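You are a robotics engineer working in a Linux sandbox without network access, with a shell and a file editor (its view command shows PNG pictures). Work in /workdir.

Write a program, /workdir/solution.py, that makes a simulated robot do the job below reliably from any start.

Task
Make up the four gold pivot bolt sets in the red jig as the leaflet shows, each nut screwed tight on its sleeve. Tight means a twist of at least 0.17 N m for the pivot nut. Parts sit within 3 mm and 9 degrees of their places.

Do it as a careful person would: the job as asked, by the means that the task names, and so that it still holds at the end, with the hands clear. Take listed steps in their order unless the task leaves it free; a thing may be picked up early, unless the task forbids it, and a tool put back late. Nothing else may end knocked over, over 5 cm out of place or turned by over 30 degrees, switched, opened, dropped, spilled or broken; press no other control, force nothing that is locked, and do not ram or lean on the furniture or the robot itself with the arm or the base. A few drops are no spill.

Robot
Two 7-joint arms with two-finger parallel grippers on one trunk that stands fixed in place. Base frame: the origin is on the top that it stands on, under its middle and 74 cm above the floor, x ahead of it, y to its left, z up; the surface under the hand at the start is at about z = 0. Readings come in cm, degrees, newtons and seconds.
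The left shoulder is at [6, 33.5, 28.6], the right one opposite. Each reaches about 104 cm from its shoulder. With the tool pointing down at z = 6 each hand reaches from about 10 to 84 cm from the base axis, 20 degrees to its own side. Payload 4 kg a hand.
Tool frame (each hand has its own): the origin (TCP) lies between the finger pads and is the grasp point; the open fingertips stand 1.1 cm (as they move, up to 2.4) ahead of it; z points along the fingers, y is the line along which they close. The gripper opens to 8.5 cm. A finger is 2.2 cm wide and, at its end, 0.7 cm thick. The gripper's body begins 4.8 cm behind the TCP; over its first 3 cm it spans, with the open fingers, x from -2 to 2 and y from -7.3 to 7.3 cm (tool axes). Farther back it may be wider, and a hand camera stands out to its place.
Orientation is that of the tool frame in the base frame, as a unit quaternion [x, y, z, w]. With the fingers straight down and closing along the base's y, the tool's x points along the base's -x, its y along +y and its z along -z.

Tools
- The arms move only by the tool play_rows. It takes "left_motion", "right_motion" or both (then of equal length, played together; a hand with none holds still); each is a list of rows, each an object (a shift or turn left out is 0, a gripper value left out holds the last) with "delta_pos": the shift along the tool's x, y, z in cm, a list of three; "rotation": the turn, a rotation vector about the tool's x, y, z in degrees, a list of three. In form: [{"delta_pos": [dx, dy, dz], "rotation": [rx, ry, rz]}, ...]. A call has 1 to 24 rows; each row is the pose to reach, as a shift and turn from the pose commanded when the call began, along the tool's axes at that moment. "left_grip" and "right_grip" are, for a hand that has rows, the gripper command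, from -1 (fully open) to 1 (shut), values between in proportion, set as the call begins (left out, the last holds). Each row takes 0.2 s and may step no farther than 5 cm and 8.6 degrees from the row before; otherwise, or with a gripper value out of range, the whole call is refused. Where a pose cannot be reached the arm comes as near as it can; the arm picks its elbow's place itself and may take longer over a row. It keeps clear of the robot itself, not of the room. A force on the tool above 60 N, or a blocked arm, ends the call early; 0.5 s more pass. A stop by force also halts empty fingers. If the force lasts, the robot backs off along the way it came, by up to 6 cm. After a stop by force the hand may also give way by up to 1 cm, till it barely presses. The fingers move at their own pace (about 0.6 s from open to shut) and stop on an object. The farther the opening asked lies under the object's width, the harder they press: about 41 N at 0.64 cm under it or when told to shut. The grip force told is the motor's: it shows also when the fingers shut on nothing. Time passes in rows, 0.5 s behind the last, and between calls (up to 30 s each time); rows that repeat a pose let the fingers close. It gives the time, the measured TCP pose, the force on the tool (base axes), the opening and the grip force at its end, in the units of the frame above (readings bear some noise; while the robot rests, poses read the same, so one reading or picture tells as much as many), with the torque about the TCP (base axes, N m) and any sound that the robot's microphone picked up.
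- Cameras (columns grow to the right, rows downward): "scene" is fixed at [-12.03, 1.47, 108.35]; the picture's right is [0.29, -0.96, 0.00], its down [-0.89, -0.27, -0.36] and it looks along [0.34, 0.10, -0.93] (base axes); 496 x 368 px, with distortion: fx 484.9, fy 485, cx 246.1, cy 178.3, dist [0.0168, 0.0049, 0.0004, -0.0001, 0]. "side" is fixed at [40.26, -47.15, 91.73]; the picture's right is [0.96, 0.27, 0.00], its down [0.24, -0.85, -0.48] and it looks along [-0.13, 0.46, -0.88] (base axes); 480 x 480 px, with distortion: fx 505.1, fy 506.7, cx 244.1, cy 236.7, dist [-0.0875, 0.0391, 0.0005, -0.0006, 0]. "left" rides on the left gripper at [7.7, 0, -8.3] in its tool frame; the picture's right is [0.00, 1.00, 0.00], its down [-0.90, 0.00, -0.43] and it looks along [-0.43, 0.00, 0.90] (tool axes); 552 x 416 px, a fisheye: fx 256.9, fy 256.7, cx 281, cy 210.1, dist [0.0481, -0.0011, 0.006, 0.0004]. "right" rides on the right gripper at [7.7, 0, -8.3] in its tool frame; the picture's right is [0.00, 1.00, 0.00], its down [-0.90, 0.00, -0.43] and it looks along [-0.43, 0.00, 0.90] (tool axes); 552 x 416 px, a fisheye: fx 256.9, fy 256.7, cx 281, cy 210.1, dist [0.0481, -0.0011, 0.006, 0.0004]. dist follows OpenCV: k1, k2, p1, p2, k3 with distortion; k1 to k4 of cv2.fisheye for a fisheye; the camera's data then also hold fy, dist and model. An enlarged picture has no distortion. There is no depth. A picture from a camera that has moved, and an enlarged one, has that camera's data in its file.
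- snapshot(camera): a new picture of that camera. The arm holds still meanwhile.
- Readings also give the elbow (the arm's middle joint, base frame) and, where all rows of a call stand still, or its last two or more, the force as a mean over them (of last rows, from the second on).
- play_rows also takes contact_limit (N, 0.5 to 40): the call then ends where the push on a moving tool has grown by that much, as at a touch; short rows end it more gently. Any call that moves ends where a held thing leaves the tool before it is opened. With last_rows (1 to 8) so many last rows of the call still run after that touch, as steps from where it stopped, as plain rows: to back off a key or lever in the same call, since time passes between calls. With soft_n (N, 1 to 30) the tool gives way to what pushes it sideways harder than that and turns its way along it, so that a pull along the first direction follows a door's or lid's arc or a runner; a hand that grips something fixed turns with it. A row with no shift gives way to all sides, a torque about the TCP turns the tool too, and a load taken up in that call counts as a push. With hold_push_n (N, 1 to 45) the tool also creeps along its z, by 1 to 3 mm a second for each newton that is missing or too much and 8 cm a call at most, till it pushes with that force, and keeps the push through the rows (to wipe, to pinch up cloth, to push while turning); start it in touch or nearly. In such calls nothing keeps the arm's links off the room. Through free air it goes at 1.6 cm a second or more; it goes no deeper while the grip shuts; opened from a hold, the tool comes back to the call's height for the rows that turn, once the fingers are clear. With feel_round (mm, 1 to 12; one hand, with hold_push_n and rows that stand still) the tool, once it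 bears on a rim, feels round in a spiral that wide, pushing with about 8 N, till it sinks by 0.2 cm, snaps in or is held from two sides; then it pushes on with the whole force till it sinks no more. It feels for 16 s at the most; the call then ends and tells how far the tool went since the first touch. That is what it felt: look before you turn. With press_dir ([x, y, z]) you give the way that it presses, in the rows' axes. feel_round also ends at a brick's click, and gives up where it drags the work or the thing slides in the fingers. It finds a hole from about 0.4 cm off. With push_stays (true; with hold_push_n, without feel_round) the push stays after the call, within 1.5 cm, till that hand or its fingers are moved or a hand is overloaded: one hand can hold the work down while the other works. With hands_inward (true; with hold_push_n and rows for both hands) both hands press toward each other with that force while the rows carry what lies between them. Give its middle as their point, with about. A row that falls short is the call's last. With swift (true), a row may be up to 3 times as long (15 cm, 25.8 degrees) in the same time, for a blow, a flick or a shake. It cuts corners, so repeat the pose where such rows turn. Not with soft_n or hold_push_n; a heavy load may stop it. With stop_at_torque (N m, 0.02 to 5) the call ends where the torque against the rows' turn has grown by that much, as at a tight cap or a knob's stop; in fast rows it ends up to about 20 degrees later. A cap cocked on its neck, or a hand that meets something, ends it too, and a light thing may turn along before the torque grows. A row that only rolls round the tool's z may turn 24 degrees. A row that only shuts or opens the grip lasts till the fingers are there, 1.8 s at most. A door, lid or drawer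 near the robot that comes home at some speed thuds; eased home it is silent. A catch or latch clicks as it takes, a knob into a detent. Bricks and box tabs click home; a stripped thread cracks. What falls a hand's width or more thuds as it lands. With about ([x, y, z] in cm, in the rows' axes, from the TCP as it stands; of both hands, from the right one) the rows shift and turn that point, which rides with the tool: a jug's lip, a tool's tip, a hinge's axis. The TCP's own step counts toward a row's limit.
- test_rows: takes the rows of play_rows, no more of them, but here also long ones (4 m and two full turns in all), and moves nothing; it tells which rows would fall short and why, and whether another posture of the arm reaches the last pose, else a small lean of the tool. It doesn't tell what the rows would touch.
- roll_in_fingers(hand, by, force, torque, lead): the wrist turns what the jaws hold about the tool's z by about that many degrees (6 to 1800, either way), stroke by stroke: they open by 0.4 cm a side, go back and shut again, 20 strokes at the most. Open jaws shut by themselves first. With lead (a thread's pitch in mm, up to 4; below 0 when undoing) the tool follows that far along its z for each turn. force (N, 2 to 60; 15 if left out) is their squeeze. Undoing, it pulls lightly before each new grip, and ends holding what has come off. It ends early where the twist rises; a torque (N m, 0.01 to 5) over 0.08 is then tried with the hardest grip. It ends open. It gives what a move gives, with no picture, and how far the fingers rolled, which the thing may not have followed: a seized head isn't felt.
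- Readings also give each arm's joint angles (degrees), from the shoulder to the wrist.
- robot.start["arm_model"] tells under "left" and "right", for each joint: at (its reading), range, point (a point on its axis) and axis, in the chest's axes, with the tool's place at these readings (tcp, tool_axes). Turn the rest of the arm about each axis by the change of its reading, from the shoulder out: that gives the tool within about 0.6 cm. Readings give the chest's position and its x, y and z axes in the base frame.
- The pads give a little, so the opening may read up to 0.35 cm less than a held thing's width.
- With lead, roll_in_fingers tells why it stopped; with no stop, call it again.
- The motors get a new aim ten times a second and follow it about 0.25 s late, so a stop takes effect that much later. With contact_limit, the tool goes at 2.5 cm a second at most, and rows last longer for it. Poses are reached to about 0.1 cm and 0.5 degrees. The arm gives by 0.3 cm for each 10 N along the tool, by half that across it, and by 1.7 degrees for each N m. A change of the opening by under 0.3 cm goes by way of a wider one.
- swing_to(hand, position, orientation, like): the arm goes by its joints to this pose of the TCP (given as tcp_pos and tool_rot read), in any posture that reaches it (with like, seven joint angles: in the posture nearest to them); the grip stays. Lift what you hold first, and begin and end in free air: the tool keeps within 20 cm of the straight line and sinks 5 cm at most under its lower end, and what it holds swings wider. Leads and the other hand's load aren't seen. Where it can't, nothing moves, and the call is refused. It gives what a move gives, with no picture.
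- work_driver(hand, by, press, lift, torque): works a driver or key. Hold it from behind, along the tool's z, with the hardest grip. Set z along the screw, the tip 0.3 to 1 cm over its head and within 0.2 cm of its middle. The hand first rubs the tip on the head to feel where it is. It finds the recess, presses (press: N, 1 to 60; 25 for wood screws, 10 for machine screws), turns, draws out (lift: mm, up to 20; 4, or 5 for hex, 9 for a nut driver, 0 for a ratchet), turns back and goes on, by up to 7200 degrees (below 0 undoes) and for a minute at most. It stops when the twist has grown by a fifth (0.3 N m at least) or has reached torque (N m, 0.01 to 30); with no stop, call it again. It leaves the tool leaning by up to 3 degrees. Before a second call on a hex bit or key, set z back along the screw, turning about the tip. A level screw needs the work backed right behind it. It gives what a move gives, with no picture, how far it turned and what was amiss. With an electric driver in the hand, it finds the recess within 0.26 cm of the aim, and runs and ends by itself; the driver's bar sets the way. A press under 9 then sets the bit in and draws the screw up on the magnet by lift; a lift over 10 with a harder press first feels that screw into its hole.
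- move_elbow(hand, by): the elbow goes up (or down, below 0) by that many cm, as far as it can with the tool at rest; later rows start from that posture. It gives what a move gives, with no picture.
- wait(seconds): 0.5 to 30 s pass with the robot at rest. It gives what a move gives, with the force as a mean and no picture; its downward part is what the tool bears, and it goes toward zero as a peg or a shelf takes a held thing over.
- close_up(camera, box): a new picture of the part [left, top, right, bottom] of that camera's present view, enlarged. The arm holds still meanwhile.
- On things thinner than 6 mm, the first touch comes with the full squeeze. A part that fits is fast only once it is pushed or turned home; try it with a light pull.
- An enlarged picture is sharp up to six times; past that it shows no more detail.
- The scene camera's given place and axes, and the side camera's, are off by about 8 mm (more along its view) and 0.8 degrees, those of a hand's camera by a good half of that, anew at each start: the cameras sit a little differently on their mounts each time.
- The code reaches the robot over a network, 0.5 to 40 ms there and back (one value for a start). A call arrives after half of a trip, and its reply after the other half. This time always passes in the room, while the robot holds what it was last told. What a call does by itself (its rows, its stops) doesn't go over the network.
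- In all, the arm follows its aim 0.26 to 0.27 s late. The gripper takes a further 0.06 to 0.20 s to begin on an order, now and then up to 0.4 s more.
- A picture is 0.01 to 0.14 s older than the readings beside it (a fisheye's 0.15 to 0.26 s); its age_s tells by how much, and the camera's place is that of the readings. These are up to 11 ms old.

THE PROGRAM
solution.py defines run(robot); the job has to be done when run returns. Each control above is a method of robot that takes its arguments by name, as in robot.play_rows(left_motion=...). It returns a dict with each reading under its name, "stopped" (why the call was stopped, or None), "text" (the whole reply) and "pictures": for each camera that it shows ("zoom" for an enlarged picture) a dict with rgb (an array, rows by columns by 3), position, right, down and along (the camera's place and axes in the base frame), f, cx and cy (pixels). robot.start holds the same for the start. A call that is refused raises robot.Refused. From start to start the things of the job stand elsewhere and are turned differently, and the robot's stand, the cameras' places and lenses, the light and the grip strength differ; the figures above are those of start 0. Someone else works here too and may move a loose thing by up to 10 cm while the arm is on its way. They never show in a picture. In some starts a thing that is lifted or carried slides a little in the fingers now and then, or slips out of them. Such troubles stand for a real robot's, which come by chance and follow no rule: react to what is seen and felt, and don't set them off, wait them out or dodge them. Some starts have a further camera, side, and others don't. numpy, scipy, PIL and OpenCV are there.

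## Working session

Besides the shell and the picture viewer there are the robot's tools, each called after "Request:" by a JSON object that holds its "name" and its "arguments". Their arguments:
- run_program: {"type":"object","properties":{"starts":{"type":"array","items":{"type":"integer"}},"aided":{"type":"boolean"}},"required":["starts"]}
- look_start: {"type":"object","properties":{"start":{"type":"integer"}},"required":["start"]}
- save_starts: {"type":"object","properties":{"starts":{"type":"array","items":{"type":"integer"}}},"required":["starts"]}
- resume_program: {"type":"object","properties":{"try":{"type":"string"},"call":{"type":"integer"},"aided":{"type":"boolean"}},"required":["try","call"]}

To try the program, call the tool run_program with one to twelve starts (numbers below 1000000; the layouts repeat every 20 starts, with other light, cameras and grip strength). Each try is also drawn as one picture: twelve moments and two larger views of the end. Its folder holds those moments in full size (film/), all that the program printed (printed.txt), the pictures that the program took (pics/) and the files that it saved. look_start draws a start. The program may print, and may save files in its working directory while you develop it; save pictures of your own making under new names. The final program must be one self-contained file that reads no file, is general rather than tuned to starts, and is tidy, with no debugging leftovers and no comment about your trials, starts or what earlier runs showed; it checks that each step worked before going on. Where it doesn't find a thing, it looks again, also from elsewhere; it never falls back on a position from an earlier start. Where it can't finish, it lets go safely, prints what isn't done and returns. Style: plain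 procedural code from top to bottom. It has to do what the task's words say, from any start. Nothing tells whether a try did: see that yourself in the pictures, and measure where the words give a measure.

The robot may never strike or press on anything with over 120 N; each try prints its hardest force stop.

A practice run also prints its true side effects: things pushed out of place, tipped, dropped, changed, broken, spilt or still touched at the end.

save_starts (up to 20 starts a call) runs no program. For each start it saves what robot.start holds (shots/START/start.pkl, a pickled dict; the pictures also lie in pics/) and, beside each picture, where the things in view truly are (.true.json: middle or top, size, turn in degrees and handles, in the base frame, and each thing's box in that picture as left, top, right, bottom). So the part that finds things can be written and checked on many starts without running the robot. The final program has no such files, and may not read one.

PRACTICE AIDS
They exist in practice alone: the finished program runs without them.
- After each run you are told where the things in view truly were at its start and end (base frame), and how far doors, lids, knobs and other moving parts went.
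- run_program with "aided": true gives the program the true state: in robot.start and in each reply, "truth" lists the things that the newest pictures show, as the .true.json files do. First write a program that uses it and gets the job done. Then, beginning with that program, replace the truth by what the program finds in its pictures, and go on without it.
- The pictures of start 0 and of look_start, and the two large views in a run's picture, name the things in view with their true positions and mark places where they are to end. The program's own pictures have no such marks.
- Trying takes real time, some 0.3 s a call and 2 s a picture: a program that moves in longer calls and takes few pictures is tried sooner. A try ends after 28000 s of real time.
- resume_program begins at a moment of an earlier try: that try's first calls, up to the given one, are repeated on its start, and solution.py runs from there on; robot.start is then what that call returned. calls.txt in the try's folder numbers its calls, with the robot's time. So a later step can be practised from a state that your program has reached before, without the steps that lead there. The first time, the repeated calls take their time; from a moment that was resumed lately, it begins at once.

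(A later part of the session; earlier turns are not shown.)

```bash
cd /workdir; cat dev/src/60_plan.py dev/src/65_travel.py
```

```text
# ---------------------------------------------------------------- planning

def hand_balls(width):
    """A hand at some opening, as balls (x, y, z, radius) in its tool frame."""
    half, tip = width / 2, np.interp(width, [3, 6, FULL_OPENING], [FINGERTIP, 1.95, 1.1])
    knuckle = np.interp(width, [0, FULL_OPENING], [2.2, 5.4])
    finger = np.array([(-0.55, half + 0.3, tip - 0.6, 0.6), (0.55, half + 0.3, tip - 0.6, 0.6),
                       (0, half + 0.5, tip - 1.8, 1.2), (0, half + 0.8, tip - 3.3, 1.4),
                       (0, half + 1.2, tip - 4.8, 1.8), (0, knuckle, tip - 6.5, 2.1),
                       (0, knuckle / 2 + 2.2, -7, 2.3), (0, 4.2, -9.3, 2.5)])
    camera = [(8.2, 0, -10, 2.5), (5.5, 0, -12, 1.8), (5, 2.5, -17, 2.6), (5, -2.5, -17, 2.6)]
    body = [(0, 0, -7.4, 2.6), (0, 0, -11.5, 4.2), (-4.6, 0, -11.2, 2.3), (0, 0, -WRIST_TO_TCP, 6)]
    return np.vstack([finger, finger * [1, -1, 1, 1], camera, body, [(0, 0, z, 4.9) for z in (-15, -19, -23, -27)]])


def part_balls(kind, held):
    """A held part as balls in the tool frame."""
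    height, radius = KINDS[kind].height, KINDS[kind].radius
    small = min(height / 2, 0.65)
    middles = np.vstack([ring(radius - small, z, 6) for z in np.linspace(small, height - small, int(height / 2) + 1)])
    return np.c_[apply(held, middles), np.full(len(middles), small)]


def obstacles(job, hand, but=()):
    """Everything that a hand has to keep off, but for some parts."""
    other = HANDS[hand == "left"]
    parked = [block(shift(*PARK[other][:3]) @ shift(0, 0, 20), (0, 0, 22), 9),
              block(shift(*SHOULDER[other][:2], 55), (0, 0, 22), 6)]
    parts = without(sum(job.stacks, job.loose), but)
    return (job.walls + job.leaflet + job.racks + robot_blocks() + parked + jig_blocks(job)
            + [piece for part in parts for piece in part_blocks(part)])


def clearances(poses, balls, blocks):
    """How far balls in the tool frame stay from each block and, last, from the table, at each of the tool's poses."""
    middles = np.array([apply(pose, balls[:, :3]) for pose in poses])
    table = (middles[..., 2] - balls[:, 3])[:, balls[:, 2] < -2].min(axis=1)
    return np.array([(distance(obstacle, middles) - balls[:, 3]).min(axis=1) for obstacle in blocks] + [table]).T


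def ranked(job, hand, stances, part, but=()):
    """Those stances that a hand can come straight down to for a part, each with a cost, the cheapest first."""
    columns = [np.linspace(stance, at_height(stance, stance[2] + CLEAR_HEIGHT), 5) for stance in stances]
    margins = np.array([min(joint_margin(posture(hand, end)) for end in column[::4]) for column in columns])
    if not np.any(margins > 0):
        return []
    columns, margins = np.array(columns)[margins > 0], margins[margins > 0]
    gaps = clearances(map(tool_pose, np.vstack(columns)), hand_balls(KINDS[part.kind].width + SPARE_OPENING),
                      obstacles(job, hand, [part, *but])).reshape(len(columns), 5, -1).min(axis=1)
    options = [(8 * np.exp(-gap / 0.8).sum() + 2 * np.exp(-margin / 10) + abs(stance[4]) / 12
                + abs(posture(hand, stance)[6] - present_posture(job, hand)[6]) / 250, stance)
               for stance, gap, margin in zip(columns[:, 0], gaps, margins) if gap.min() > 0.1]
    return sorted(options, key=lambda option: option[0])


def grasps(part, awkward=False):
    """The stances in which the fingers could take a part, closing across its axis; awkward ones are off its middle."""
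    kind = KINDS[part.kind]
    pinches, offsets = [kind.pinch], [(0, 0)]
    yaws = bearing(part.pose[:, 0]) + np.arange(0, 360, 60 if part.kind == "nut" and not awkward else 15)
    leans = (0, 12, -12, 24, -24, 36, -36)
    if awkward:
        offsets = list(product((0, -0.6, 0.6), (0, -0.55, 0.55, -1.5, 1.5)))
    if not is_upright(part):
        pinches = np.arange(2.6, kind.height - 1.5, 1.8) if awkward and kind.height > 5 else [kind.height / 2]
        yaws = bearing(part.pose[:, 2]) + np.array([0, 180])
        leans = (0, 15, -15, 32, -32, 45, -45, 58, -58)
    floor = np.clip(corners_of(part)[:, 2].min(), 0, RACK_TOP)
    stances = []
    for lean, yaw, pinch, offset in product(leans, yaws, pinches, offsets):
        lowest = FINGERTIP * np.cos(np.radians(lean)) + FINGER_HALF_WIDTH * np.sin(np.radians(abs(lean))) + 0.2
        x, y, z = apply(tool_pose([*apply(part.pose, [0, 0, pinch]), yaw, lean]), [*offset, -PINCH_DEPTH])
        stances.append(np.array([x, y, max(z, floor + lowest), yaw, lean]))
    return stances


def off_centre(part, stance):
    """How far the closing fingers would push a part aside."""
    return abs(apply(np.linalg.inv(tool_pose(stance)), middle_of(part))[1])


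def drawback(job, part, stance):
    """The cost of a grasp that pushes or turns the part, or that is like one that has failed."""
    cost = 12 * off_centre(part, stance) ** 2
    if part.kind == "nut" and is_upright(part):
        cost += abs(wrap(stance[3] - bearing(part.pose[:, 0]), 60)) / 3
    for failed in job.failed_grasps:
        apart = apply(tool_pose(stance), [0, 0, PINCH_DEPTH]) - apply(tool_pose(failed), [0, 0, PINCH_DEPTH])
        cost += FAILURE_COST * (np.linalg.norm(apart) < 0.4 and abs(wrap(stance[3] - failed[3], 180)) < 20)
    return cost


def in_fingers(tool, part):
    """A part's pose in the frame of a tool that takes it. Where its ends are alike, the farther one is its foot."""
    held = np.linalg.inv(tool) @ part.pose
    if held[2, 2] > 0 and "bolt" not in part.kind:
        held = held @ shift(0, 0, KINDS[part.kind].height) @ spin(180, 0, 0)
    return shift(0, -held[1, 3]) @ held


def standing_lean(held):
    """The tool's lean at which a held part is upright."""
    return np.degrees(np.arctan2(-held[0, 2], -held[2, 2]))


def standing(kind, held, place, yaw):
    """The stance near a yaw that stands a held part on a place; a bolt's corners go along that place's x."""
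    lean = standing_lean(held)
    if "bolt" in kind:
        yaw -= wrap(bearing((tool_pose([0, 0, 0, yaw, lean]) @ held)[:, 0]) - bearing(place[:, 0]), 60)
    return np.r_[place[:3, 3] - (tool_pose([0, 0, 0, yaw, lean]) @ held)[:3, 3], yaw, lean]


def seat(job, hand, index):
    """Where the next part of a set belongs, as this hand reckons it."""
    below = sum(HEAD_HEIGHT if "bolt" in part.kind else KINDS[part.kind].height for part in job.stacks[index])
    return job.jig_for[hand] @ pocket(index) @ shift(0, 0, below)


def tip_height(index):
    return PLATE_TOP + KINDS[STEPS[0][index]].height


def release_place(job, hand, kind, index):
    """How far down the fingers bring a part: a nut to the bolt's tip, a washer as far as the hand can go."""
    place = seat(job, hand, index)
    if kind == "nut":
        place[2, 3] = tip_height(index)
    if kind == "washer":
        place[2, 3] = max(COLLAR_TOP + 0.9, tip_height(index) - 6)
    return place


def stroke_start(hand, place):
    """The yaw from which a stroke about a place has the wrist's rest position in its middle."""
    return bearing(place[:3, 3] - SHOULDER[hand]) + 180 + STROKE / 2


def fittings(job, hand, part, held, index):
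    """The ways to put a held part into its set, the best first."""
    place = release_place(job, hand, part.kind, index)
    yaws = np.arange(0, 360, 60 if "bolt" in part.kind else 15) if abs(standing_lean(held)) < 40 else []
    if part.kind == "nut":
        yaws = [stroke_start(hand, place)] if abs(standing_lean(held)) < 1.5 and abs(held[0, 3]) < 0.3 else []
    return ranked(job, hand, [standing(part.kind, held, place, yaw) for yaw in yaws], part, job.stacks[index])


def pick_options(job, parts, index, awkward=False):
    """The ways to take one of these parts for a set, the best first; best are those that need no second grip."""
    options = []
    for hand, part in product(HANDS, parts):
        ways = ranked(job, hand, grasps(part, awkward), part)
        ways = sorted(((cost + drawback(job, part, stance), stance) for cost, stance in ways), key=lambda way: way[0])
        leans = []
        for cost, stance in ways:
            leans.append(stance[4])
            if leans.count(stance[4]) <= 2:
                held = in_fingers(tool_pose(stance), part)
                onward = is_upright(part) and fittings(job, hand, part, held, index)
                cost += onward[0][0] if onward else 20 if abs(standing_lean(held)) < MOST_LEAN else 50
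                cost += 0.8 * (hand != job.working)
                options.append(SimpleNamespace(cost=cost, hand=hand, part=part, stance=stance))
    if not awkward and all(option.cost > FAILURE_COST for option in options):
        return pick_options(job, parts, index, awkward=True)
    return sorted(options, key=lambda option: option.cost)


def free_spots(job, hand):
    """Places on the bare table that both hands reach, the roomiest first."""
    spots = grid(np.arange(16, 47, 2.0), np.arange(-24, 25, 2.0), 0).reshape(-1, 3)
    room = np.min([distance(obstacle, spots) for obstacle in obstacles(job, hand)], axis=0)
    spans = np.array([np.linalg.norm(spots[:, :2] - SHOULDER[either][:2], axis=1) for either in HANDS])
    merit = np.minimum(room, 8) - 0.1 * np.abs(spans - 44).max(axis=0)
    return [shift(*spots[k]) for k in np.argsort(-merit)[:60] if room[k] > 3]


def placings(job, hand, part, spot):
    """The ways to stand a held part on a spot or, if the grip rules that out, to lay it ready for a better grip."""
    lean = standing_lean(part.pose)
    if abs(lean) < MOST_LEAN:
        stances = [standing(part.kind, part.pose, spot @ spin(0, 0, yaw), yaw) for yaw in range(0, 360, 15)]
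        return ranked(job, hand, stances, part)
    stances = []
    for yaw in range(0, 360, 30):
        stance = np.array([0, 0, 0, yaw, lean - 90 * np.sign(lean)])
        middle = apply(tool_pose(stance), middle_of(part))
        stance[:3] = spot[:3, 3] + [0, 0, KINDS[part.kind].radius] - middle
        laid = new_part(part.kind, tool_pose(stance) @ part.pose)
        better = [grasp for grasp in grasps(laid) if abs(standing_lean(in_fingers(tool_pose(grasp), laid))) < 50]
        if any(ranked(job, either, better, laid) for either in HANDS):
            stances.append(stance)
    return ranked(job, hand, stances, part)


def route(job, hand, end, balls):
    """The postures through which an arm can swing to a stance above the parts; None if no way is clear."""
    start, goal = present_posture(job, hand), posture(hand, end)
    blocks = obstacles(job, hand, sum(job.stacks, job.loose)) + [block(np.eye(4), (300, 300, tip_height(0)))]
    gaps = clearances([tool_in(hand, start), tool_in(hand, goal)], balls, blocks)
    if joint_margin(goal) < 0 or gaps[1].min() < 0.1:
        return None
    needed = np.minimum(gaps.min(axis=0) / 2, np.minimum(gaps.min(axis=0) - 0.2, 3))
    ways = [[start, goal]]
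    for z in max(end[2], job.aim[hand][2, 3]) + np.array([2, 10, 20]):
        for reach in (30, 38, 46):
            drawn_in = posture(hand, [SHOULDER[hand][0] + reach, SHOULDER[hand][1], z, 180, 0])
            first, last = (np.r_[angles[0], drawn_in[1:6], angles[6]] for angles in (start, goal))
            if joint_margin(drawn_in) > 0:
                ways += [[start, *vias, goal] for vias in ([first], [last], [(first + last) / 2], [first, last])]
    for way in sorted(ways, key=lambda way: (np.abs(np.diff(way, axis=0)).max(axis=1) + 15).sum()):
        legs = list(zip(way, way[1:]))
        passed = [tool_in(hand, angles) for leg in legs for angles in np.linspace(*leg, 20)]
        if np.all(clearances(passed, balls, blocks) > needed):
            return [stop for one, other in legs for stop in np.linspace(one, other, int(abs(other - one)[0] / 75) + 2)[1:]]
    return None


# ---------------------------------------------------------------- getting about

def carried_balls(job, hand):
    """A hand with what it holds; an empty hand may open and shut on its way."""
    if job.held is None:
        return np.vstack([hand_balls(0), hand_balls(FULL_OPENING)])
    return np.vstack([hand_balls(opening(job, hand)), part_balls(job.held.kind, job.held.pose)])


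def above(job, hand, stance):
    """The same stance, raised so that the hand with what it holds passes over every part."""
    balls = carried_balls(job, hand)
    lowest = (balls[:, :3] @ tool_pose(stance)[2, :3] - balls[:, 3]).min()
    return at_height(stance, max(stance[2], CLEAR_HEIGHT - lowest))


def rise(job, hand):
    """Go straight up till the hand is clear of the parts."""
    stance = present_stance(job, hand)
    if above(job, hand, stance)[2] > stance[2] + 0.4 and move(job, hand, above(job, hand, stance), settle=1):
        raise Setback(f"the {hand} hand was stopped on its way up")


def travel(job, hand, end):
    """Bring a hand to a stance above the parts by a clear way, and open it if empty. Returns whether it got there."""
    if job.working not in (None, hand):
        park(job, job.working)
    rise(job, hand)
    way = route(job, hand, end, carried_balls(job, hand))
    if way is None:
        log("  no way", hand, np.round(end, 1), round(joint_margin(posture(hand, end))))  # DEV
        return False
    job.working = hand
    try:
        for angles in way:
            swing(job, hand, angles)
    except job.robot.Refused:
        return False
    set_grip(job, hand, FULL_OPENING if job.held is None else 0)
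    return True


def can_reach(job, hand, stance):
    """Ask the robot whether its arm can go straight on to a stance."""
    rows = rows_for(job, hand, line(present_stance(job, hand), stance, 3))
    return f"{hand} hand would fall short" not in job.robot.test_rows(**rows)


def park(job, hand):
    """Take a hand up and out of the other one's way."""
    if not travel(job, hand, PARK[hand]):
        move(job, hand, at_height(present_stance(job, hand), PARK[hand][2]))
        swing(job, hand, posture(hand, PARK[hand]))
    job.working = None


def look_from(job, lookouts, height):
    """Wide views from lookouts given as x, y and yaw. Each is taken by the hand on its side, farther out if need be."""
    views = []
    for hand in sorted(HANDS, key=lambda hand: hand != job.working):
        for x, y, yaw in [lookout for lookout in lookouts if (lookout[1] > 0) == (hand == "left")]:
            stances = [(x + farther, y, height, yaw, 0) for farther in range(14)]
            stances = [stance for stance in stances if joint_margin(posture(hand, stance)) > 0]
            if stances and travel(job, hand, stances[0]):
                views.append(snapshot(job, hand))
                views[-1].masks = colours(views[-1])
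    return views


def calibrate(job, hand, views):
    """Look at the jig from several sides, to learn where it is for this hand and how the camera sits."""
    azimuth = bearing(job.jig[:3, 3] - SHOULDER[hand])
    views = [view for view in views if view.hand == hand]
    for lift in (0, 3):
        for x, y, z, turn in ((0, 6, 14, -125), (-2, 0, 24, -60), (0, -6, 14, -40), (0, 6, 14, 40),
                              (-2, 0, 24, 60), (0, -6, 14, 125)):
            stances = [[*apply(job.jig, [x + farther, y, z + lift]), azimuth + turn + 180, 0] for farther in (0, 4, 8)]
            if any(travel(job, hand, stance) for stance in stances):
                views.append(close_up(job, hand, [apply(job.jig, [0, y / 2, PLATE_TOP])], 11))
        if fit_jig(job, hand, views):
            job.jig_for[hand] = job.jig
            return
    raise Setback(f"the {hand} camera does not show the jig's pockets clearly")


def get_bearings(job):
    """Find the jig, calibrate both cameras on it and map what stands round it."""
    for hand in HANDS:
        stance = present_stance(job, hand)
        move(job, hand, at_height(stance, max(stance[2], 36)))
        swing(job, hand, posture(hand, PARK[hand]))
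    lookouts = [(30, -55, 180), (42, -30, 180), (22, -6, 180), (30, -12, -90), (36, -35, -90),
                (36, 35, 90), (42, 30, 180), (22, 6, 180), (30, 12, 90)]
    views = []
    for height in (34, 42):
        views += look_from(job, lookouts, height)
        job.jig = find_jig(views)
        if job.jig is not None:
            break
    else:
        raise Setback("the red jig is not to be seen")
    for hand in sorted(HANDS, key=lambda hand: hand != job.working):
        calibrate(job, hand, views)
    for view in views:
        view.pose = view.told @ nudge(job.mount[view.hand])
    find_room(job, views)


def look_closely(job, points):
    """Enlarged views of some points from two sides."""
    options = []
    for hand, yaw, lean in product(HANDS, range(0, 360, 30), (0, 20, -20, 35, -35)):
        stance = np.r_[apply(tool_pose([*points.mean(axis=0), yaw, lean]), [0, 0, -15 - abs(lean) / 10]), yaw, lean]
        angles = posture(hand, stance)
        if joint_margin(angles) > 2:
            way = np.abs(angles - present_posture(job, hand)).max()
            options.append((abs(lean) / 12 + way / 200 + 2 * (hand != job.working), hand, stance))
    views = []
    for cost, hand, stance in sorted(options, key=lambda option: option[0]):
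        eye = (tool_pose(stance) @ CAMERA_IN_TOOL)[:3, 3]
        if len(views) < 2 and all(np.linalg.norm(eye - view.pose[:3, 3]) > 12 for view in views):
            if travel(job, hand, above(job, hand, stance)):
                views.append(close_up(job, hand, points, 3.2))
    return views


def examine(job, wide_views, rivals):
    """Settle by a close look which of some candidates for one place is there, maybe askew. Returns it or None."""
    views = look_closely(job, np.vstack([ends_of(part) for part in rivals]))
    fits = [fit_part(views, [part], (0.6, 0.6, 0, 0, 0, 8 * (not is_upright(part)), 30 * has_flats(part.kind)))
            for part in rivals]
    if max(fit.score for fit in fits) < SURE_FIT:
        for part in rivals:
            tilts = np.arange(-3, 4) * min(57 / KINDS[part.kind].height, 16)
            guesses = [new_part(part.kind, about(middle_of(part), spin(*part.pose[:3, :2] @ tilt)) @ part.pose)
                       for tilt in product(tilts, tilts)]
            fits.append(fit_part(views, guesses, (1.4, 1.4, 1.4, 10, 10, 10, 30 * has_flats(part.kind))))
            fits[-1].score -= 0.06
    fits = [(agreement(job, wide_views, fit), fit) for fit in fits
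            if fit.score > GOOD_FIT and corners_of(fit)[:, 2].min() > -0.4 and not is_in_a_set(job, fit)]
    borne_out, best = max(fits, key=lambda entry: entry[0] / 3 + entry[1].score, default=(0, None))
    log("  examined", [(p.kind, middle_of(p).round(1), round(p.score, 2)) for p in rivals], "->", best and (best.kind, middle_of(best).round(1), best.pose[:3, 2].round(2), round(best.score, 2), round(borne_out, 2)))  # DEV
    return best if borne_out > 0.1 else None


def survey(job):
    """Look over the whole table for the parts that are still wanted, each time from somewhat different lookouts."""
    x, y = ((31, 0), (38, -6), (25, 3))[job.surveys % 3]
    job.surveys += 1
    lookouts = [(x + ahead, side * aside, 180) for ahead, aside in ((11, 30 + y), (-9, 8)) for side in (1, -1)]
    lookouts += [(x, at, 90 * np.sign(at)) for at in sorted(job.jig[1, 3] + y + np.arange(-48, 49, 12), key=abs)]
    views = look_from(job, lookouts, 27)
    wanted = [step[index] for index, stack in enumerate(job.stacks) for step in STEPS[len(stack):]]
    waiting = candidates(job, views, sorted(set(wanted)))
    job.loose, in_vain = [], []
    while waiting:
        part = waiting[0]
        rivals = [other for other in waiting if other.score > part.score - 0.2 and overlap(other, part)][:4]
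        contested = any(other.score > part.score - 0.08 for other in rivals[1:])
        if contested or part.score < 0.55 or not rests_as_laid_out(part) or times_missed(job, part):
            part = examine(job, views, rivals)
        if part is None or any(overlap(part, other) for other in job.loose):
            job.misses += rivals
            in_vain.append(rivals[0].kind)
        else:
            job.loose.append(part)
            wanted.remove(part.kind)
            rivals += [other for other in waiting if overlap(other, part)]
        waiting = [other for other in without(waiting, rivals)
                   if other.kind in wanted and in_vain.count(other.kind) < 4]
    _surveyed(job, wanted)  # DEV
```

```bash
cd /workdir; cat dev/src/70_steps.py; cat dev/wrap.py
```

```text
# ---------------------------------------------------------------- handling the parts

def locate(job, hand, part):
    """Look closely at a loose part below the hand and correct its pose."""
    view = close_up(job, hand, ends_of(part), 4)
    alike = [kind for kind in KINDS if kind == part.kind or "bolt" in kind and "bolt" in part.kind]
    turns = [0] if is_upright(part) else range(-15, 16, 5)
    guesses = [new_part(kind, about(middle_of(part), spin(0, 0, turn)) @ part.pose) for kind in alike for turn in turns]
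    seen = fit_part([view], guesses, (1.2, 1.2, 0, 0, 0, max(turns), 30 * has_flats(part.kind)))
    if seen.score < GOOD_FIT or seen.kind != part.kind:
        job.misses.append(part)
        job.loose = without(job.loose, [part])
        raise Setback(f"the {part.kind} is not where it was seen")
    part.pose = seen.pose


def go_above(job, options):
    """Bring a hand over the first grasp that it can get to."""
    for option in options[:25]:
        hand, stance = option.hand, option.stance
        if travel(job, hand, above(job, hand, stance + [0, 0, 6, 0, 0])) and can_reach(job, hand, stance):
            log("  option", hand, option.part.kind, stance.round(1), round(option.cost, 1))  # DEV
            return option
        job.failed_grasps.append(stance)
    raise Setback("no hand can get at the part")


def is_gripping(job, hand, kind):
    return KINDS[kind].width - 0.35 < opening(job, hand) < widest(kind) + 0.2


def close_on(job, hand, part, stance):
    """Come down over a part and shut the fingers on it. Returns its pose in the tool's frame.

    A part that is far off centre is first swept in by one finger. For a flat one the fingers feel for the ground.
    """
    aside = off_centre(part, stance)
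    set_grip(job, hand, max(KINDS[part.kind].width + SPARE_OPENING, widest(part.kind) + 2 * aside + 0.4))
    near = max(stance[2] + 1, corners_of(part)[:, 2].max() + FINGERTIP + 1.5 + 2 * aside)
    if near < present_stance(job, hand)[2]:
        move(job, hand, at_height(stance, near), step=1.5)
    move(job, hand, stance, step=0.5 if rests_as_laid_out(part) else 0.25, settle=1, contact_limit=6)
    if aside > 1:
        set_grip(job, hand, widest(part.kind) + 0.4)
        move(job, hand, stance, step=0.2, settle=1, contact_limit=6)
    if present_stance(job, hand)[2] > stance[2] + 0.4:
        raise Setback(f"the fingers met something on their way down to the {part.kind}")
    if middle_of(part)[2] < stance[2] - FINGERTIP + 0.2:
        move(job, hand, stance - [0, 0, 0.7, 0, 0], step=0.05, contact_limit=3)
        move(job, hand, present_stance(job, hand) + [0, 0, 0.1, 0, 0])
    set_grip(job, hand, 0)
    if not is_gripping(job, hand, part.kind):
        raise Setback(f"the fingers did not close on the {part.kind}")
    return in_fingers(measured(job, hand), part)


def pick(job, kind, index):
    """Take the handiest loose part of a kind. Returns the hand that holds it."""
    parts = [part for part in job.loose if part.kind == kind]
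    if not parts:
        raise Setback(f"no loose {kind} is in sight")
    option = go_above(job, pick_options(job, parts, index))
    part, looked = option.part, None
    for _ in range(4):
        if option.hand == looked:
            break
        looked = option.hand
        locate(job, looked, part)
        option = go_above(job, pick_options(job, [part], index))
    try:
        job.held = new_part(kind, close_on(job, option.hand, part, option.stance))
    except Setback:
        job.failed_grasps.append(option.stance)
        raise
    job.loose = without(job.loose, [part])
    if move(job, option.hand, option.stance + [0, 0, 2, 0, 0], step=0.7):
        raise Setback(f"the {kind} did not come up")
    return option.hand


def held_part(job, hand):
    """The part in the fingers, in the base frame."""
    return new_part(job.held.kind, measured(job, hand) @ job.held.pose)


def check_hold(job, hand):
    """Look closely at the part in the fingers, which may have slid, and correct its pose. Returns if it was seen."""
    tool, part = measured(job, hand), held_part(job, hand)
    if not is_gripping(job, hand, part.kind):
        raise Setback(f"the {part.kind} has left the fingers")
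    view = close_up(job, hand, [*ends_of(part), part.pose[:3, 3] - [0, 0, 2]], 2.7)
    covers, pinch = finger_corners(tool, opening(job, hand)), apply(tool, [0, 0, PINCH_DEPTH])
    slides, seen = np.arange(-0.3, min(KINDS[part.kind].height / 2 + 0.3, 3), 0.3), None
    for drops, tilts, aside, twist in (([0], [0], 0.2, 12), (slides, [0], 0.15, 12),
                                       (slides[1::2], range(-24, 25, 6), 0.6, 30)):
        guesses = [new_part(part.kind, about(pinch, spin(*tilt * tool[:3, 1])) @ shift(0, 0, -drop) @ part.pose)
                   for drop in drops for tilt in tilts]
        leeway = (aside, 0.05, aside, 0, max(tilts) / 6, 0, twist * ("bolt" in part.kind))
        fitted = fit_part([view], guesses, leeway, tool, covers)
        seen = fitted if seen is None or fitted.score > seen.score + 0.08 else seen
        if seen.score > SURE_FIT:
            break
    if seen.score > GOOD_FIT:
        job.held.pose = in_fingers(tool, seen)
    return seen.score > GOOD_FIT


def let_go(job, hand):
    """Open the fingers a little and rise straight up."""
    set_grip(job, hand, opening(job, hand) + SPARE_OPENING * (job.readings[hand + "_grip_force"] > 5))
    job.held = None
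    rise(job, hand)


def set_down(job, hand):
    """Put the held part on a free spot, where it can be taken afresh."""
    part = job.held
    rise(job, hand)
    check_hold(job, hand)
    for spot in free_spots(job, hand):
        for cost, stance in placings(job, hand, part, spot)[:2]:
            if travel(job, hand, above(job, hand, stance)) and can_reach(job, hand, stance):
                log("  placing", stance.round(1), round(cost, 1))  # DEV
                move(job, hand, stance + [0, 0, 3, 0, 0], step=1.5)
                move(job, hand, stance - [0, 0, 1, 0, 0], step=0.2, contact_limit=4)
                put = held_part(job, hand)
                put.pose[2, 3] -= corners_of(put)[:, 2].min()
                job.loose.append(put)
                let_go(job, hand)
                return
    raise Setback(f"there is no free spot for the {part.kind}")


def lower(job, hand, stance, place, mouth):
    """Bring the held part down past the height of a pocket's mouth or bolt's tip. Returns whether it went in."""
    kind, hang = job.held.kind, stance[2] - place[2, 3]
    rise(job, hand)
    move(job, hand, at_height(stance, present_stance(job, hand)[2]), step=1.5, settle=1)
    if present_stance(job, hand)[2] > mouth + hang + 4:
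        move(job, hand, at_height(stance, mouth + hang + 3), step=1.5, settle=1)
    end = stance[2] - {"washer": 0, "nut": 0.7}.get(kind, 0.2)
    move(job, hand, at_height(stance, end), step=0.15 if kind == "nut" else 0.3, contact_limit=4)
    short = held_part(job, hand).pose[2, 3] - place[2, 3]
    log("  short by", round(short, 2))  # DEV
    if "bolt" in kind and 0.25 < short < 0.8 and is_gripping(job, hand, kind):
        follow(job, hand, [job.aim[hand]] * 3, press_dir=(-job.aim[hand][2, :3]).tolist(), hold_push_n=8, feel_round=3)
        move(job, hand, at_height(present_stance(job, hand), end), step=0.3, contact_limit=4)
        short = held_part(job, hand).pose[2, 3] - place[2, 3]
        log("  now short by", round(short, 2))  # DEV
    most = 0.15 if kind == "nut" else 0.4 if "bolt" in kind else mouth - place[2, 3] - 1.5
    return -0.5 < short < most and is_gripping(job, hand, kind)


def bring_in(job, hand, index):
    """Put the held part into its pocket or over its bolt. Returns False if it has to be gripped afresh."""
    part = job.held
    place = release_place(job, hand, part.kind, index)
    for _ in range(2):
        if opening(job, hand) > KINDS[part.kind].width + 0.15:
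            return False
        for cost, stance in fittings(job, hand, part, part.pose, index)[:6]:
            if travel(job, hand, above(job, hand, stance)) and can_reach(job, hand, stance):
                log("  fitting", stance.round(1), round(cost, 1))  # DEV
                break
        else:
            return False
        if not check_hold(job, hand) or not fittings(job, hand, part, part.pose, index):
            return False
        mouth = tip_height(index) if job.stacks[index] else COLLAR_TOP
        if lower(job, hand, standing(part.kind, part.pose, place, stance[3]), place, mouth):
            return True
    return False


def fetch(job, kind, index):
    """Bring a loose part to its set, changing the grip on the way if need be. Returns the hand that holds it."""
    for _ in range(5):
        hand = pick(job, kind, index)
        if bring_in(job, hand, index):
            return hand
        set_down(job, hand)
    raise Setback(f"the {kind} does not go into place")


def tighten(job, hand):
    """Turn a seated nut on by single degrees until it holds the tightening torque."""
    for _ in range(30):
        follow(job, hand, [job.aim[hand] @ spin(0, 0, 1)] * 4)
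        if job.readings[hand + "_wrist_torque"][2] > TIGHTENING_TORQUE:
            job.readings.update(job.robot.wait(seconds=0.5))
            if job.readings[hand + "_wrist_torque"][2] > TIGHTENING_TORQUE:
                return
    raise Setback("the nut does not take the torque")


def screw_down(job, hand, index, free_thread):
    """Run the gripped nut down its bolt, stroke by stroke and slowly after the free thread, and tighten it."""
    job.held = None
    axis = apply(np.linalg.inv(job.aim[hand]), [*seat(job, hand, index)[:2, 3], tip_height(index)])
    free_turn = 360 * max(free_thread, 0) / THREAD_PITCH
    for turned in np.arange(0, free_turn + 1080, STROKE):
        quick = np.clip(free_turn - turned, 0, STROKE)
        turns = np.r_[np.arange(0, quick, 22.5 if turned else 8), np.arange(quick, STROKE, 1.5), STROKE][1:]
        onward = [job.aim[hand] @ about(axis, nudge([0, 0, turn * THREAD_PITCH / 360, 0, 0, turn])) for turn in turns]
        if follow(job, hand, onward, stop_at_torque=0.1):
            log("  turned", turned, free_turn)  # DEV
            tighten(job, hand)
            return
        set_grip(job, hand, HEX_FLATS + 1.2)
        back = [job.aim[hand] @ about(axis, spin(0, 0, -turn)) for turn in np.linspace(0, STROKE, 9)[1:]]
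        follow(job, hand, back)
        set_grip(job, hand, 0)
        if not is_gripping(job, hand, "nut"):
            raise Setback("the nut is no longer between the fingers")
    raise Setback("the nut does not come to a stop")


def look_into_set(job, hand, kind, index):
    """The next part of a set as seen from above, whether or not it is right down; None if it is not there."""
    part = new_part(kind, seat(job, hand, index))
    (x, y, floor), roof = part.pose[:3, 3], ends_of(part)[1, 2]
    mouth = tip_height(index) if job.stacks[index] else COLLAR_TOP
    view = close_up(job, hand, [(x, y, floor), (x, y, max(roof, mouth))], 3)
    covers = finger_corners(measured(job, hand), opening(job, hand))
    if roof < mouth - 0.5:
        covers.append(np.vstack([ring(0.85, roof), ring(0.85, mouth)]) + [x, y, 0])
    guesses = [new_part(kind, shift(0, 0, gap) @ part.pose) for gap in np.arange(0, mouth - floor + 0.1, 0.3)]
    for guess in guesses:
        guess.shape.bores = []
    for tried in (guesses[:1], guesses):
        seen = fit_part([view], tried, (0.05, 0.05, 0.01, 0, 0, 0, 30 * has_flats(kind)), covers=covers)
        if seen.score > GOOD_FIT:
            return seen
    return None


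def find_in_set(job, kind, index):
    """Look for the next part of a set from two sides. Returns the hand above it and the part, or None for that."""
    place = job.jig @ pocket(index)
    hand = min(HANDS, key=lambda hand: abs(np.linalg.norm(place[:2, 3] - SHOULDER[hand][:2]) - 45))
    for turn in (120, 30):
        stance = np.r_[place[:2, 3], tip_height(index) + 7, stroke_start(hand, place) - turn, 0]
        seen = travel(job, hand, stance) and look_into_set(job, hand, kind, index)
        if seen:
            return hand, seen
    return hand, None


def height_over_seat(job, hand, part, index):
    return part.pose[2, 3] - seat(job, hand, index)[2, 3]


def empty_hand(job):
    """Put down whatever is still held and take the hand up."""
    hand = job.working
    if job.held is not None and is_gripping(job, hand, job.held.kind):
        set_down(job, hand)
    elif hand is not None:
        let_go(job, hand)


def try_adding(job, kind, index, after_setback):
    """Put the next part into a set. After a setback, first see what has become of it and of the loose parts."""
    hand = seen = None
    if after_setback:
        empty_hand(job)
        hand, seen = find_in_set(job, kind, index)
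        if not seen:
            survey(job)
    if seen and kind == "nut":
        yaw = stroke_start(hand, seen.pose)
        yaw -= wrap(yaw - bearing(seen.pose[:, 0]), 60)
        height = seen.pose[2, 3] + KINDS[kind].pinch + PINCH_DEPTH
        stance = np.r_[seat(job, hand, index)[:2, 3], height, yaw, 0]
        move(job, hand, at_height(stance, present_stance(job, hand)[2]))
        close_on(job, hand, seen, stance)
        screw_down(job, hand, index, height_over_seat(job, hand, seen, index) - 0.3)
    elif seen and height_over_seat(job, hand, seen, index) < 0.4:
        return
    else:
        job.loose += [seen] if seen else []
        hand = fetch(job, kind, index)
        if kind == "nut":
            screw_down(job, hand, index, FREE_THREAD)
    let_go(job, hand)
    seen = look_into_set(job, hand, kind, index)
    if not seen or height_over_seat(job, hand, seen, index) > 0.4:
        raise Setback(f"the {kind} is not to be seen in its place")


def add_part(job, kind, index):
    """Put the next part into a set, trying again after setbacks."""
    for attempt in range(ATTEMPTS):
        try:
            log("=====", kind, index)  # DEV
            try_adding(job, kind, index, attempt > 0)
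            job.stacks[index].append(new_part(kind, seat(job, job.working, index)))
            job.failed_grasps = []
            return
        except (Setback, job.robot.Refused) as setback:
            print(f"Set {index + 1}: {setback}.")
    empty_hand(job)


def make_up_sets(job):
    """Work through the leaflet's steps. A set that lacks a part is left as it is."""
    get_bearings(job)
    survey(job)
    job.racks += [block(shift(*part.pose[:2, 3]), (0, 0, PEG_SHOULDER), 1.0)
                  for part in job.loose if part.kind == "washer" and rests_as_laid_out(part)]
    for done, step in enumerate(STEPS):
        for index, kind in enumerate(step):
            if len(job.stacks[index]) == done:
                add_part(job, kind, index)


def withdraw(job):
    """Leave the hands empty and clear of the work."""
    try:
        empty_hand(job)
        if job.working is not None:
            park(job, job.working)
    except (Setback, job.robot.Refused) as setback:
        print(f"The hands could not be withdrawn: {setback}.")


def report(job):
    for index, stack in enumerate(job.stacks):
        lacking = [step[index] for step in STEPS[len(stack):]]
        print(f"Set {index + 1}", "is not done; it lacks: " + ", ".join(lacking) if lacking else "is made up and tight")


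def run(robot):
    job = SimpleNamespace(robot=robot, readings=dict(robot.start), mount={hand: np.zeros(6) for hand in HANDS},
                          working=None, held=None, jig=None, jig_for={}, walls=[], leaflet=[], racks=[], tape=None,
                          loose=[], stacks=[[], [], [], []], misses=[], failed_grasps=[], surveys=0)
    job.aim = {hand: measured(job, hand) for hand in HANDS}
    job.lens = {hand: as_view(job, hand, robot.start["pictures"][hand]) for hand in HANDS}
    try:
        make_up_sets(job)
    except (Setback, robot.Refused) as setback:
        print(f"Giving up: {setback}.")
    withdraw(job)
    report(job)


# ======== development wrapper
import pickle as _pk, time as _tm, traceback as _tb, sys as _sys
_LOG=open('log.txt','w'); _SH=[]; _N=[0,0]; _TR={}
def log(*a): print(*a,file=_LOG,flush=True)
_print=print
def print(*a,**k):
    if 'file' in k: return _print(*a,**k)
    _print('##',*a,file=_LOG,flush=True)
def _flush():
    if _SH:
        _pk.dump(_SH,open(f'shots{_N[1]}.pkl','wb')); _N[1]+=1; _SH.clear()
class _Proxy:
    def __init__(s,r): s._r=r; s.start=r.start; s.Refused=r.Refused; s.last=dict(r.start); s.npic=0
    def __getattr__(s,name):
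        f=getattr(s._r,name)
        def call(**k):
            fr=_sys._getframe(1); st=[]
            while fr and fr.f_code.co_name!='run': st.append(fr.f_code.co_name); fr=fr.f_back
            st='/'.join([x for x in st if x not in('play','follow','move','close_up','snapshot','<listcomp>','<genexpr>')][:2][::-1])
            try: r=f(**k)
            except s.Refused as e: log('REFUSED',name,st,e); raise
            _N[0]+=1
            if name in('snapshot','close_up'):
                p=dict(list(r['pictures'].values())[0]); h=k['camera']
                p['png']=cv2.imencode('.png',np.asarray(p.pop('rgb')))[1]
                p.update(tag=st,hand=h,truth=r.get('truth'),call=_N[0],readings={a:b for a,b in s.last.items() if a.startswith(('left_','right_'))})
                _TR['truth']=r.get('truth')
                _SH.append(p); log(_N[0],st,'pic',s.npic); s.npic+=1
                if len(_SH)>=30:_flush()
            elif name=='test_rows':
                log(_N[0],st,'test',{a:b for a,b in r.items() if a not in('text','pictures','truth','stopped')})
            else:
                s.last.update(r)
                h=_TR['h']=k.get('hand') or ('left' if 'left_motion' in k else 'right' if 'right_motion' in k else _TR['h'])
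                o={a:(len(b) if 'motion' in a else round(b,2) if isinstance(b,float) else b) for a,b in k.items()}
                extra=[l[:110] for l in r['text'].split('\n') if not l.startswith(('left_','right_','chest','time')) and 'joints allow' not in l]
                T=shift(0,0); T[:3,:3]=Rotation.from_quat(r[h+'_tool_rot']).as_matrix()
                log(_N[0],st,h[0].upper(),'' if name=='play_rows' else name,' '.join(f"{a.replace(h+'_','')[:7]}={b}" for a,b in o.items()),'t',r.get('time'),r[h+'_tcp_pos'],'yl %.1f %.1f'%yaw_and_lean(T),'F',r[h+'_wrist_force'],'Tz',r[h+'_wrist_torque'][2],'w',r[h+'_gripper_width'],'g',r[h+'_grip_force'],'q',[round(a) for a in r[h+'_joint angles']],*extra)
            return r
        return call
def _drawn(O,tag):
  for view,_,px,_ in O:
    im=np.ascontiguousarray(view.rgb.astype(np.uint8)[...,::-1])
    for u in px: cv2.circle(im,tuple((u*16).round().astype(int).tolist()),16,(0,255,0),-1,cv2.LINE_AA,4)
    _TR['n']=_TR.get('n',0)+1
    cv2.putText(im,f"{_N[0]} {tag}",(3,25),0,.9,(255,255,0),2); cv2.imwrite(f"fit_{_N[0]:04d}_{_TR['n']:03d}.jpg",im,[1,80])
def _versus_truth(kind,pose):
    T=[t for t in _TR.get('truth') or [] if t['name'].replace('pivot ','')==kind]
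    if not T: return
    m=apply(pose,[0,0,KINDS[kind].height/2]); t=min(T,key=lambda t:np.linalg.norm(m-t['centre']))
    log('    truth err',(m-t['centre']).round(2),'yaw',round(wrap(bearing(pose[:,0])-t.get('yaw',0)-30,60),1) if 'bolt' in kind or kind=='nut' else '', {a:b for a,b in t.items() if a in('size','tilt')})
def _surveyed(job,wanted):
    log('SURVEY missing',wanted,[f"{p.kind} {middle_of(p).round(1)} {'' if is_upright(p) else 'LYING '}{p.score:.2f}" for p in job.loose])
np.set_printoptions(suppress=True,linewidth=200,legacy='1.25'); cv2.setNumThreads(1)
_run=run
def run(robot):
    t=_tm.time()
    try: _run(_Proxy(robot))
    except Exception: log(_tb.format_exc()); raise
    finally: _flush(); log('real',round(_tm.time()-t),'cpu',round(_tm.process_time()))
```

```bash
cd /workdir; cat dev/lib.py dev/ed.py dev/ev dev/lg; cat tmp/sv.py tmp/d4.py tmp/d5.py tmp/t8.py; ls runs
```

```text
import sys,glob; sys.path[:0]=['/workdir/dev','/workdir/tmp']
from mont import load,mont
from truth import truth
import types
S=types.ModuleType('S'); S.log=print
exec(compile(''.join(open(f).read() for f in sorted(glob.glob('/workdir/dev/src/*.py'))),'/workdir/tmp/all.py','exec'),S.__dict__)
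open('/workdir/tmp/all.py','w').write(''.join(open(f).read() for f in sorted(glob.glob('/workdir/dev/src/*.py'))))
globals().update({k:v for k,v in S.__dict__.items() if not k.startswith('__')})
np.set_printoptions(suppress=True,linewidth=200,precision=3)
def blank(): return SimpleNamespace(mount={h:np.zeros(6) for h in HANDS})

DR=[]
def _drawn(O,tag):
  for view,_,px,_ in O:
    im=np.ascontiguousarray(view.rgb.astype(np.uint8))
    for u in px: cv2.circle(im,tuple((u*16).round().astype(int).tolist()),16,(0,255,0),-1,cv2.LINE_AA,4)
    cv2.putText(im,tag,(3,25),0,.9,(0,255,255),2); DR.append(im)
    del DR[:-40]
S._drawn=_drawn
import os
S.TANG=float(os.environ.get('TANG',.7))
import glob
def sub(a,b):
    fs=[f for f in glob.glob('/workdir/dev/src/*.py') if a in open(f).read()]
    assert len(fs)==1 and open(fs[0]).read().count(a)==1,(fs,a)
    s=open(fs[0]).read(); open(fs[0],'w').write(s.replace(a,b))
def func(name,new):
    """replace a whole top-level function (new may be '')"""
    import re
    for f in glob.glob('/workdir/dev/src/*.py'):
        s=open(f).read(); m=re.search(r'^def '+name+r'\(.*?(?=^\S|\Z)',s,re.S|re.M)
        if m:
            open(f,'w').write(s[:m.start()]+(new.strip('\n')+('\n' if name=='run' else '\n\n\n') if new else '')+s[m.end():]); return
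    raise KeyError(name)
#!/bin/bash
# events of a run batch
for d in /workdir/runs/$1_*; do echo == $(basename $d); grep -n -E "^##|thud|left the tool|REFUSED|no way|fall short|placing|Traceback|Error|crack|blocked|^real" $d/log.txt | sed -E 's/(positio|like|orienta)=\[[^]]*\] ?//g; s/ yl .*q \[[^]]*\]//; s/; the commanded pose.*now[^)]*\)?//' | awk -F: '{k=$2 $3; if(k!=p) print; p=k}' | cut -c1-${2:-170}; done
#!/bin/bash
# usage: lg RUN from to
sed -n "$2,$3p" /workdir/runs/$1/log.txt | grep -v " test {}$" | sed -E -e 's/; the commanded pose[^"]*//g' -e "s/(positio|like|orienta)=\[[^]]*\] ?//g" -e "s/hand=[a-z]* //" -e 's/, /,/g' -e 's/motion=/n/' -e 's/ t [0-9.]+ / /' -e 's/ g [0-9.]+ / /' -e "s/\{'size'[^}]*\}//" | cut -c1-${4:-230}
from t2 import *
import os
np.set_printoptions(legacy='1.25')
def cases(run):
    f=f'/workdir/tmp/cache_{run}.pkl'
    if not os.path.exists(f):
        P=[]
        for g in sorted(glob.glob(f'/workdir/runs/{run}/shots*.pkl'),key=lambda s:(len(s),s)): P+=pickle.load(open(g,'rb'))
        for p in P:
            if 'get_bearings' in p['tag']: p['rgb']=cv2.imdecode(p['png'],1)
        job=blank(); B=[p for p in P if 'get_bearings' in p['tag']]; V=[as_view(job,p['hand'],p) for p in B]
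        W=[v for v in V if v.fisheye is not None]
        for v in W: v.masks=colours(v)
        job.jig=find_jig(W)
        for h in HANDS: assert fit_jig(job,h,[v for v in V if v.hand==h])
        G=[];last=False
        for p in P:
            p.pop('rgb',None)
            s='survey/look' in p['tag']
            if s and (not last or p['call']-G[-1][-1]['call']>25): G.append([])
            if s: G[-1].append(p)
            last=s
        pickle.dump((job.__dict__,[p for p in B if p.get('model')=='fisheye'],G),open(f,'wb'))
    d,B,G=pickle.load(open(f,'rb')); job=SimpleNamespace(**d)
    def views(g):
        W=[as_view(job,p['hand'],dict(p,rgb=cv2.imdecode(p['png'],1))) for p in g]
        for v in W: v.masks=colours(v)
        return W
    find_room(job,views(B))
    for g in G:
        T=[]
        for p in g:
            for t in p['truth'] or []:
                if not any(o['name']==t['name'] and np.linalg.norm(np.subtract(o['centre'],t['centre']))<.5 for o in T): T.append(t)
        if not T: T=truth(int(run.split('start')[1])%20)
        job.stacks=[[] for _ in range(4)]; L=[]
        for t in T:
            t['kind']=t['name'].replace('pivot ','')
            k=[k for k in range(4) if np.linalg.norm((job.jig@pocket(k))[:2,3]-t['centre'][:2])<.6]
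            if k: job.stacks[k[0]].append(new_part(t['kind'],shift(*t['centre'])@shift(0,0,-KINDS[t['kind']].height/2)))
            else: L.append(t)
        yield job,views(g),L
        if not g[0]['truth']: break
def crop(v,c,r=30):
    u=project(v,c).round().astype(int); pad=lambda a:np.pad(a,((r,r),(r,r),(0,0)))[u[1]:u[1]+2*r,u[0]:u[0]+2*r]
    m=np.dstack([v.patches['gold'],v.patches['dark'],v.patches['white']])*255
    return np.vstack([pad(v.rgb),pad(m)]).astype(np.uint8)
if __name__=='__main__':
    S.log=lambda *a:0; ims=[];tags=[]; N=int(os.environ.get('N',3))
    for run in sys.argv[1:]:
        for n,(job,W,L) in zip(range(N),cases(run)):
            t0=time.time(); parts=find_parts(job,W); out=[]; low=1;md=0
            for p in parts:
                m=middle_of(p); t=min(L,key=lambda t:np.linalg.norm(m-t['centre'])) if L else dict(centre=np.zeros(3),kind=''); d=np.linalg.norm(m-t['centre'])
                if t['kind']==p.kind and d<1: t['hit']=1; low=min(low,p.score); md=max(md,d)
                else: out.append(('FALSE',p.kind+('' if is_upright(p) else ' lying'),m.round(1),round(p.score,2)))
            out+=[('MISS',t['kind'],np.array(t['centre']),'') for t in L if 'hit' not in t]
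            print(run,n,len(L),f'low {low:.2f} err {md:.1f} {time.time()-t0:.0f}s',*[' '.join(map(str,o)) for o in out],sep=' | ')
            for o in out:
                key=run[-3:]+o[0][0]+o[1][:5]+str(o[2][:2].round())
                if key in tags: continue
                vs=sorted([v for v in W if in_sight(v,o[2])],key=lambda v:np.linalg.norm(v.pose[:3,3]-o[2]))[:4]
                if vs: ims.append(np.hstack([crop(v,o[2]) for v in (vs*4)[:4]])); tags.append(key)
    if ims: mont(ims[:16],4,480,tags=tags)
from sv import *
S.log=lambda *a:0
R=[]
for run in sys.argv[1:]:
    for n,(job,W,L) in zip(range(int(os.environ.get('N',3))),cases(run)):
        t0=time.time(); C=candidates(job,W,sorted(set(t['kind'] for t in L)))
        print(run,n,len(C),round(time.time()-t0),flush=True)
        R.append((run,n,job,C,L))
pickle.dump(R,open(os.environ.get('OUT','d2.pkl'),'wb'))
from sv import *
R=pickle.load(open('d2a.pkl','rb'))+pickle.load(open('d2b.pkl','rb'))
sc=lambda p:p.score
T={};F={};Cm={}
key=lambda p:(p.kind,is_upright(p),bool(corners_of(p)[:,2].min()>.5))
for run,n,job,C,L in R:
    good=[]
    for t in L:
        c=[p for p in C if p.kind==t['kind'] and is_upright(p)==(abs(wrap(t.get('tilt',0),180))<45) and np.linalg.norm(middle_of(p)-t['centre'])<(.9 if abs(wrap(t.get('tilt',0),90))<5 else 2)]
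        if not c: print('NONE',run,n,t['kind'],t['centre'],t.get('tilt')); continue
        p=max(c,key=sc); good.append(p); T.setdefault(key(p),[]).append((round(sc(p),2),run[-2:],n,middle_of(p).round(),t.get('tilt')))
    for p in C:
        if any(p is g for g in good) or p.score<.25: continue
        o=[g for g in good if overlap(p,g)]
        if o:
            g=max(o,key=sc); Cm.setdefault(key(g),[]).append((round(sc(g)-sc(p),2),key(p),run[-2:],n,middle_of(p).round()))
        else: F.setdefault(key(p),[]).append((round(sc(p),2),run[-2:],n,middle_of(p).round()))
for k in sorted(set(T)|set(F)):
    print('==',k,len(T.get(k,[])),np.median([t[0] for t in T.get(k,[[0]])]).round(2),end='')
    for t in sorted(F.get(k,[]),key=lambda t:-t[0])[:1]: print('   F',*t,end='')
    print()
    for t in sorted(T.get(k,[]),key=lambda t:t[0])[:2]: print('   T',*t)
    for t in sorted(Cm.get(k,[]),key=lambda t:t[0])[:2]: print('   C',*t)
from sv import *
def dry(job,T,verbose=True):
    job.loose=[new_part(t['name'].replace('pivot ',''),shift(*t['centre'][:2],2.6*('washer' in t['name']))@spin(0,0,t['yaw']+30)) for t in T]
    job.stacks=[[],[],[],[]]; job.working=None; job.held=None; job.jig_for={h:job.jig for h in HANDS}; job.aim={}; job.readings={}
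    def put(h,st): job.aim[h]=tool_pose(st); job.readings[h+'_joint angles']=posture(h,st)*JOINT_SIGNS[h]; job.readings[h+'_gripper_width']=2
    for h in HANDS: put(h,PARK[h])
    for step in STEPS:
        for i,kind in enumerate(step):
            t=time.time(); O=pick_options(job,[p for p in job.loose if p.kind==kind],i)
            if not O: print('NONE',kind,[p.pose[:2,3] for p in job.loose if p.kind==kind]); continue
            o=O[0]; h=o.hand; w0=[1]
            if job.working not in(None,h): w0=route(job,job.working,PARK[job.working],carried_balls(job,h)); put(job.working,PARK[job.working])
            job.working=h
            ab=above(job,h,o.stance); w=route(job,h,ab,carried_balls(job,h)); put(h,ab)
            g=clearances(map(tool_pose,np.linspace(o.stance,ab,6)),hand_balls(KINDS[kind].width+1.5),obstacles(job,h,[o.part])).min()
            job.loose=[p for p in job.loose if p is not o.part]; held=in_fingers(tool_pose(o.stance),o.part); job.held=new_part(kind,held)
            put(h,above(job,h,o.stance))
            F=fittings(job,h,o.part,held,i); w2=None
            if F:
                ab=above(job,h,F[0][1]); w2=route(job,h,ab,carried_balls(job,h)); put(h,ab)
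            if verbose or o.cost>9 or not w0 or not w or not w2 or g<.6: print(' ',kind,i,h,o.stance.round(),'cost',round(o.cost,1),'gap',g.round(1),w0 and len(w0),w and len(w),F and (F[0][1][3].round(),F[0][0].round(1)),w2 and len(w2),round(time.time()-t,1))
            job.stacks[i].append(new_part(kind,seat(job,h,i))); job.held=None
if __name__=='__main__':
  for h in HANDS: print(posture(h,PARK[h]),difference(tool_in(h,posture(h,[30,3,8,40,20])),tool_pose([30,3,8,40,20])))
  S.log=lambda *a:0
  for run in sys.argv[1:]:
    job,W,L=next(cases(run)); print(run); dry(job,truth(int(run.split('start')[1])%20),run==sys.argv[1])
002_start0
003_start0
004_start0
005_start0
006_start0
007_start0
008_start16
008_start18
008_start5
008_start9
009_start20
009_start22
009_start25
009_start36
010_start21
010_start23
010_start24
010_start26
010_start27
010_start28
```

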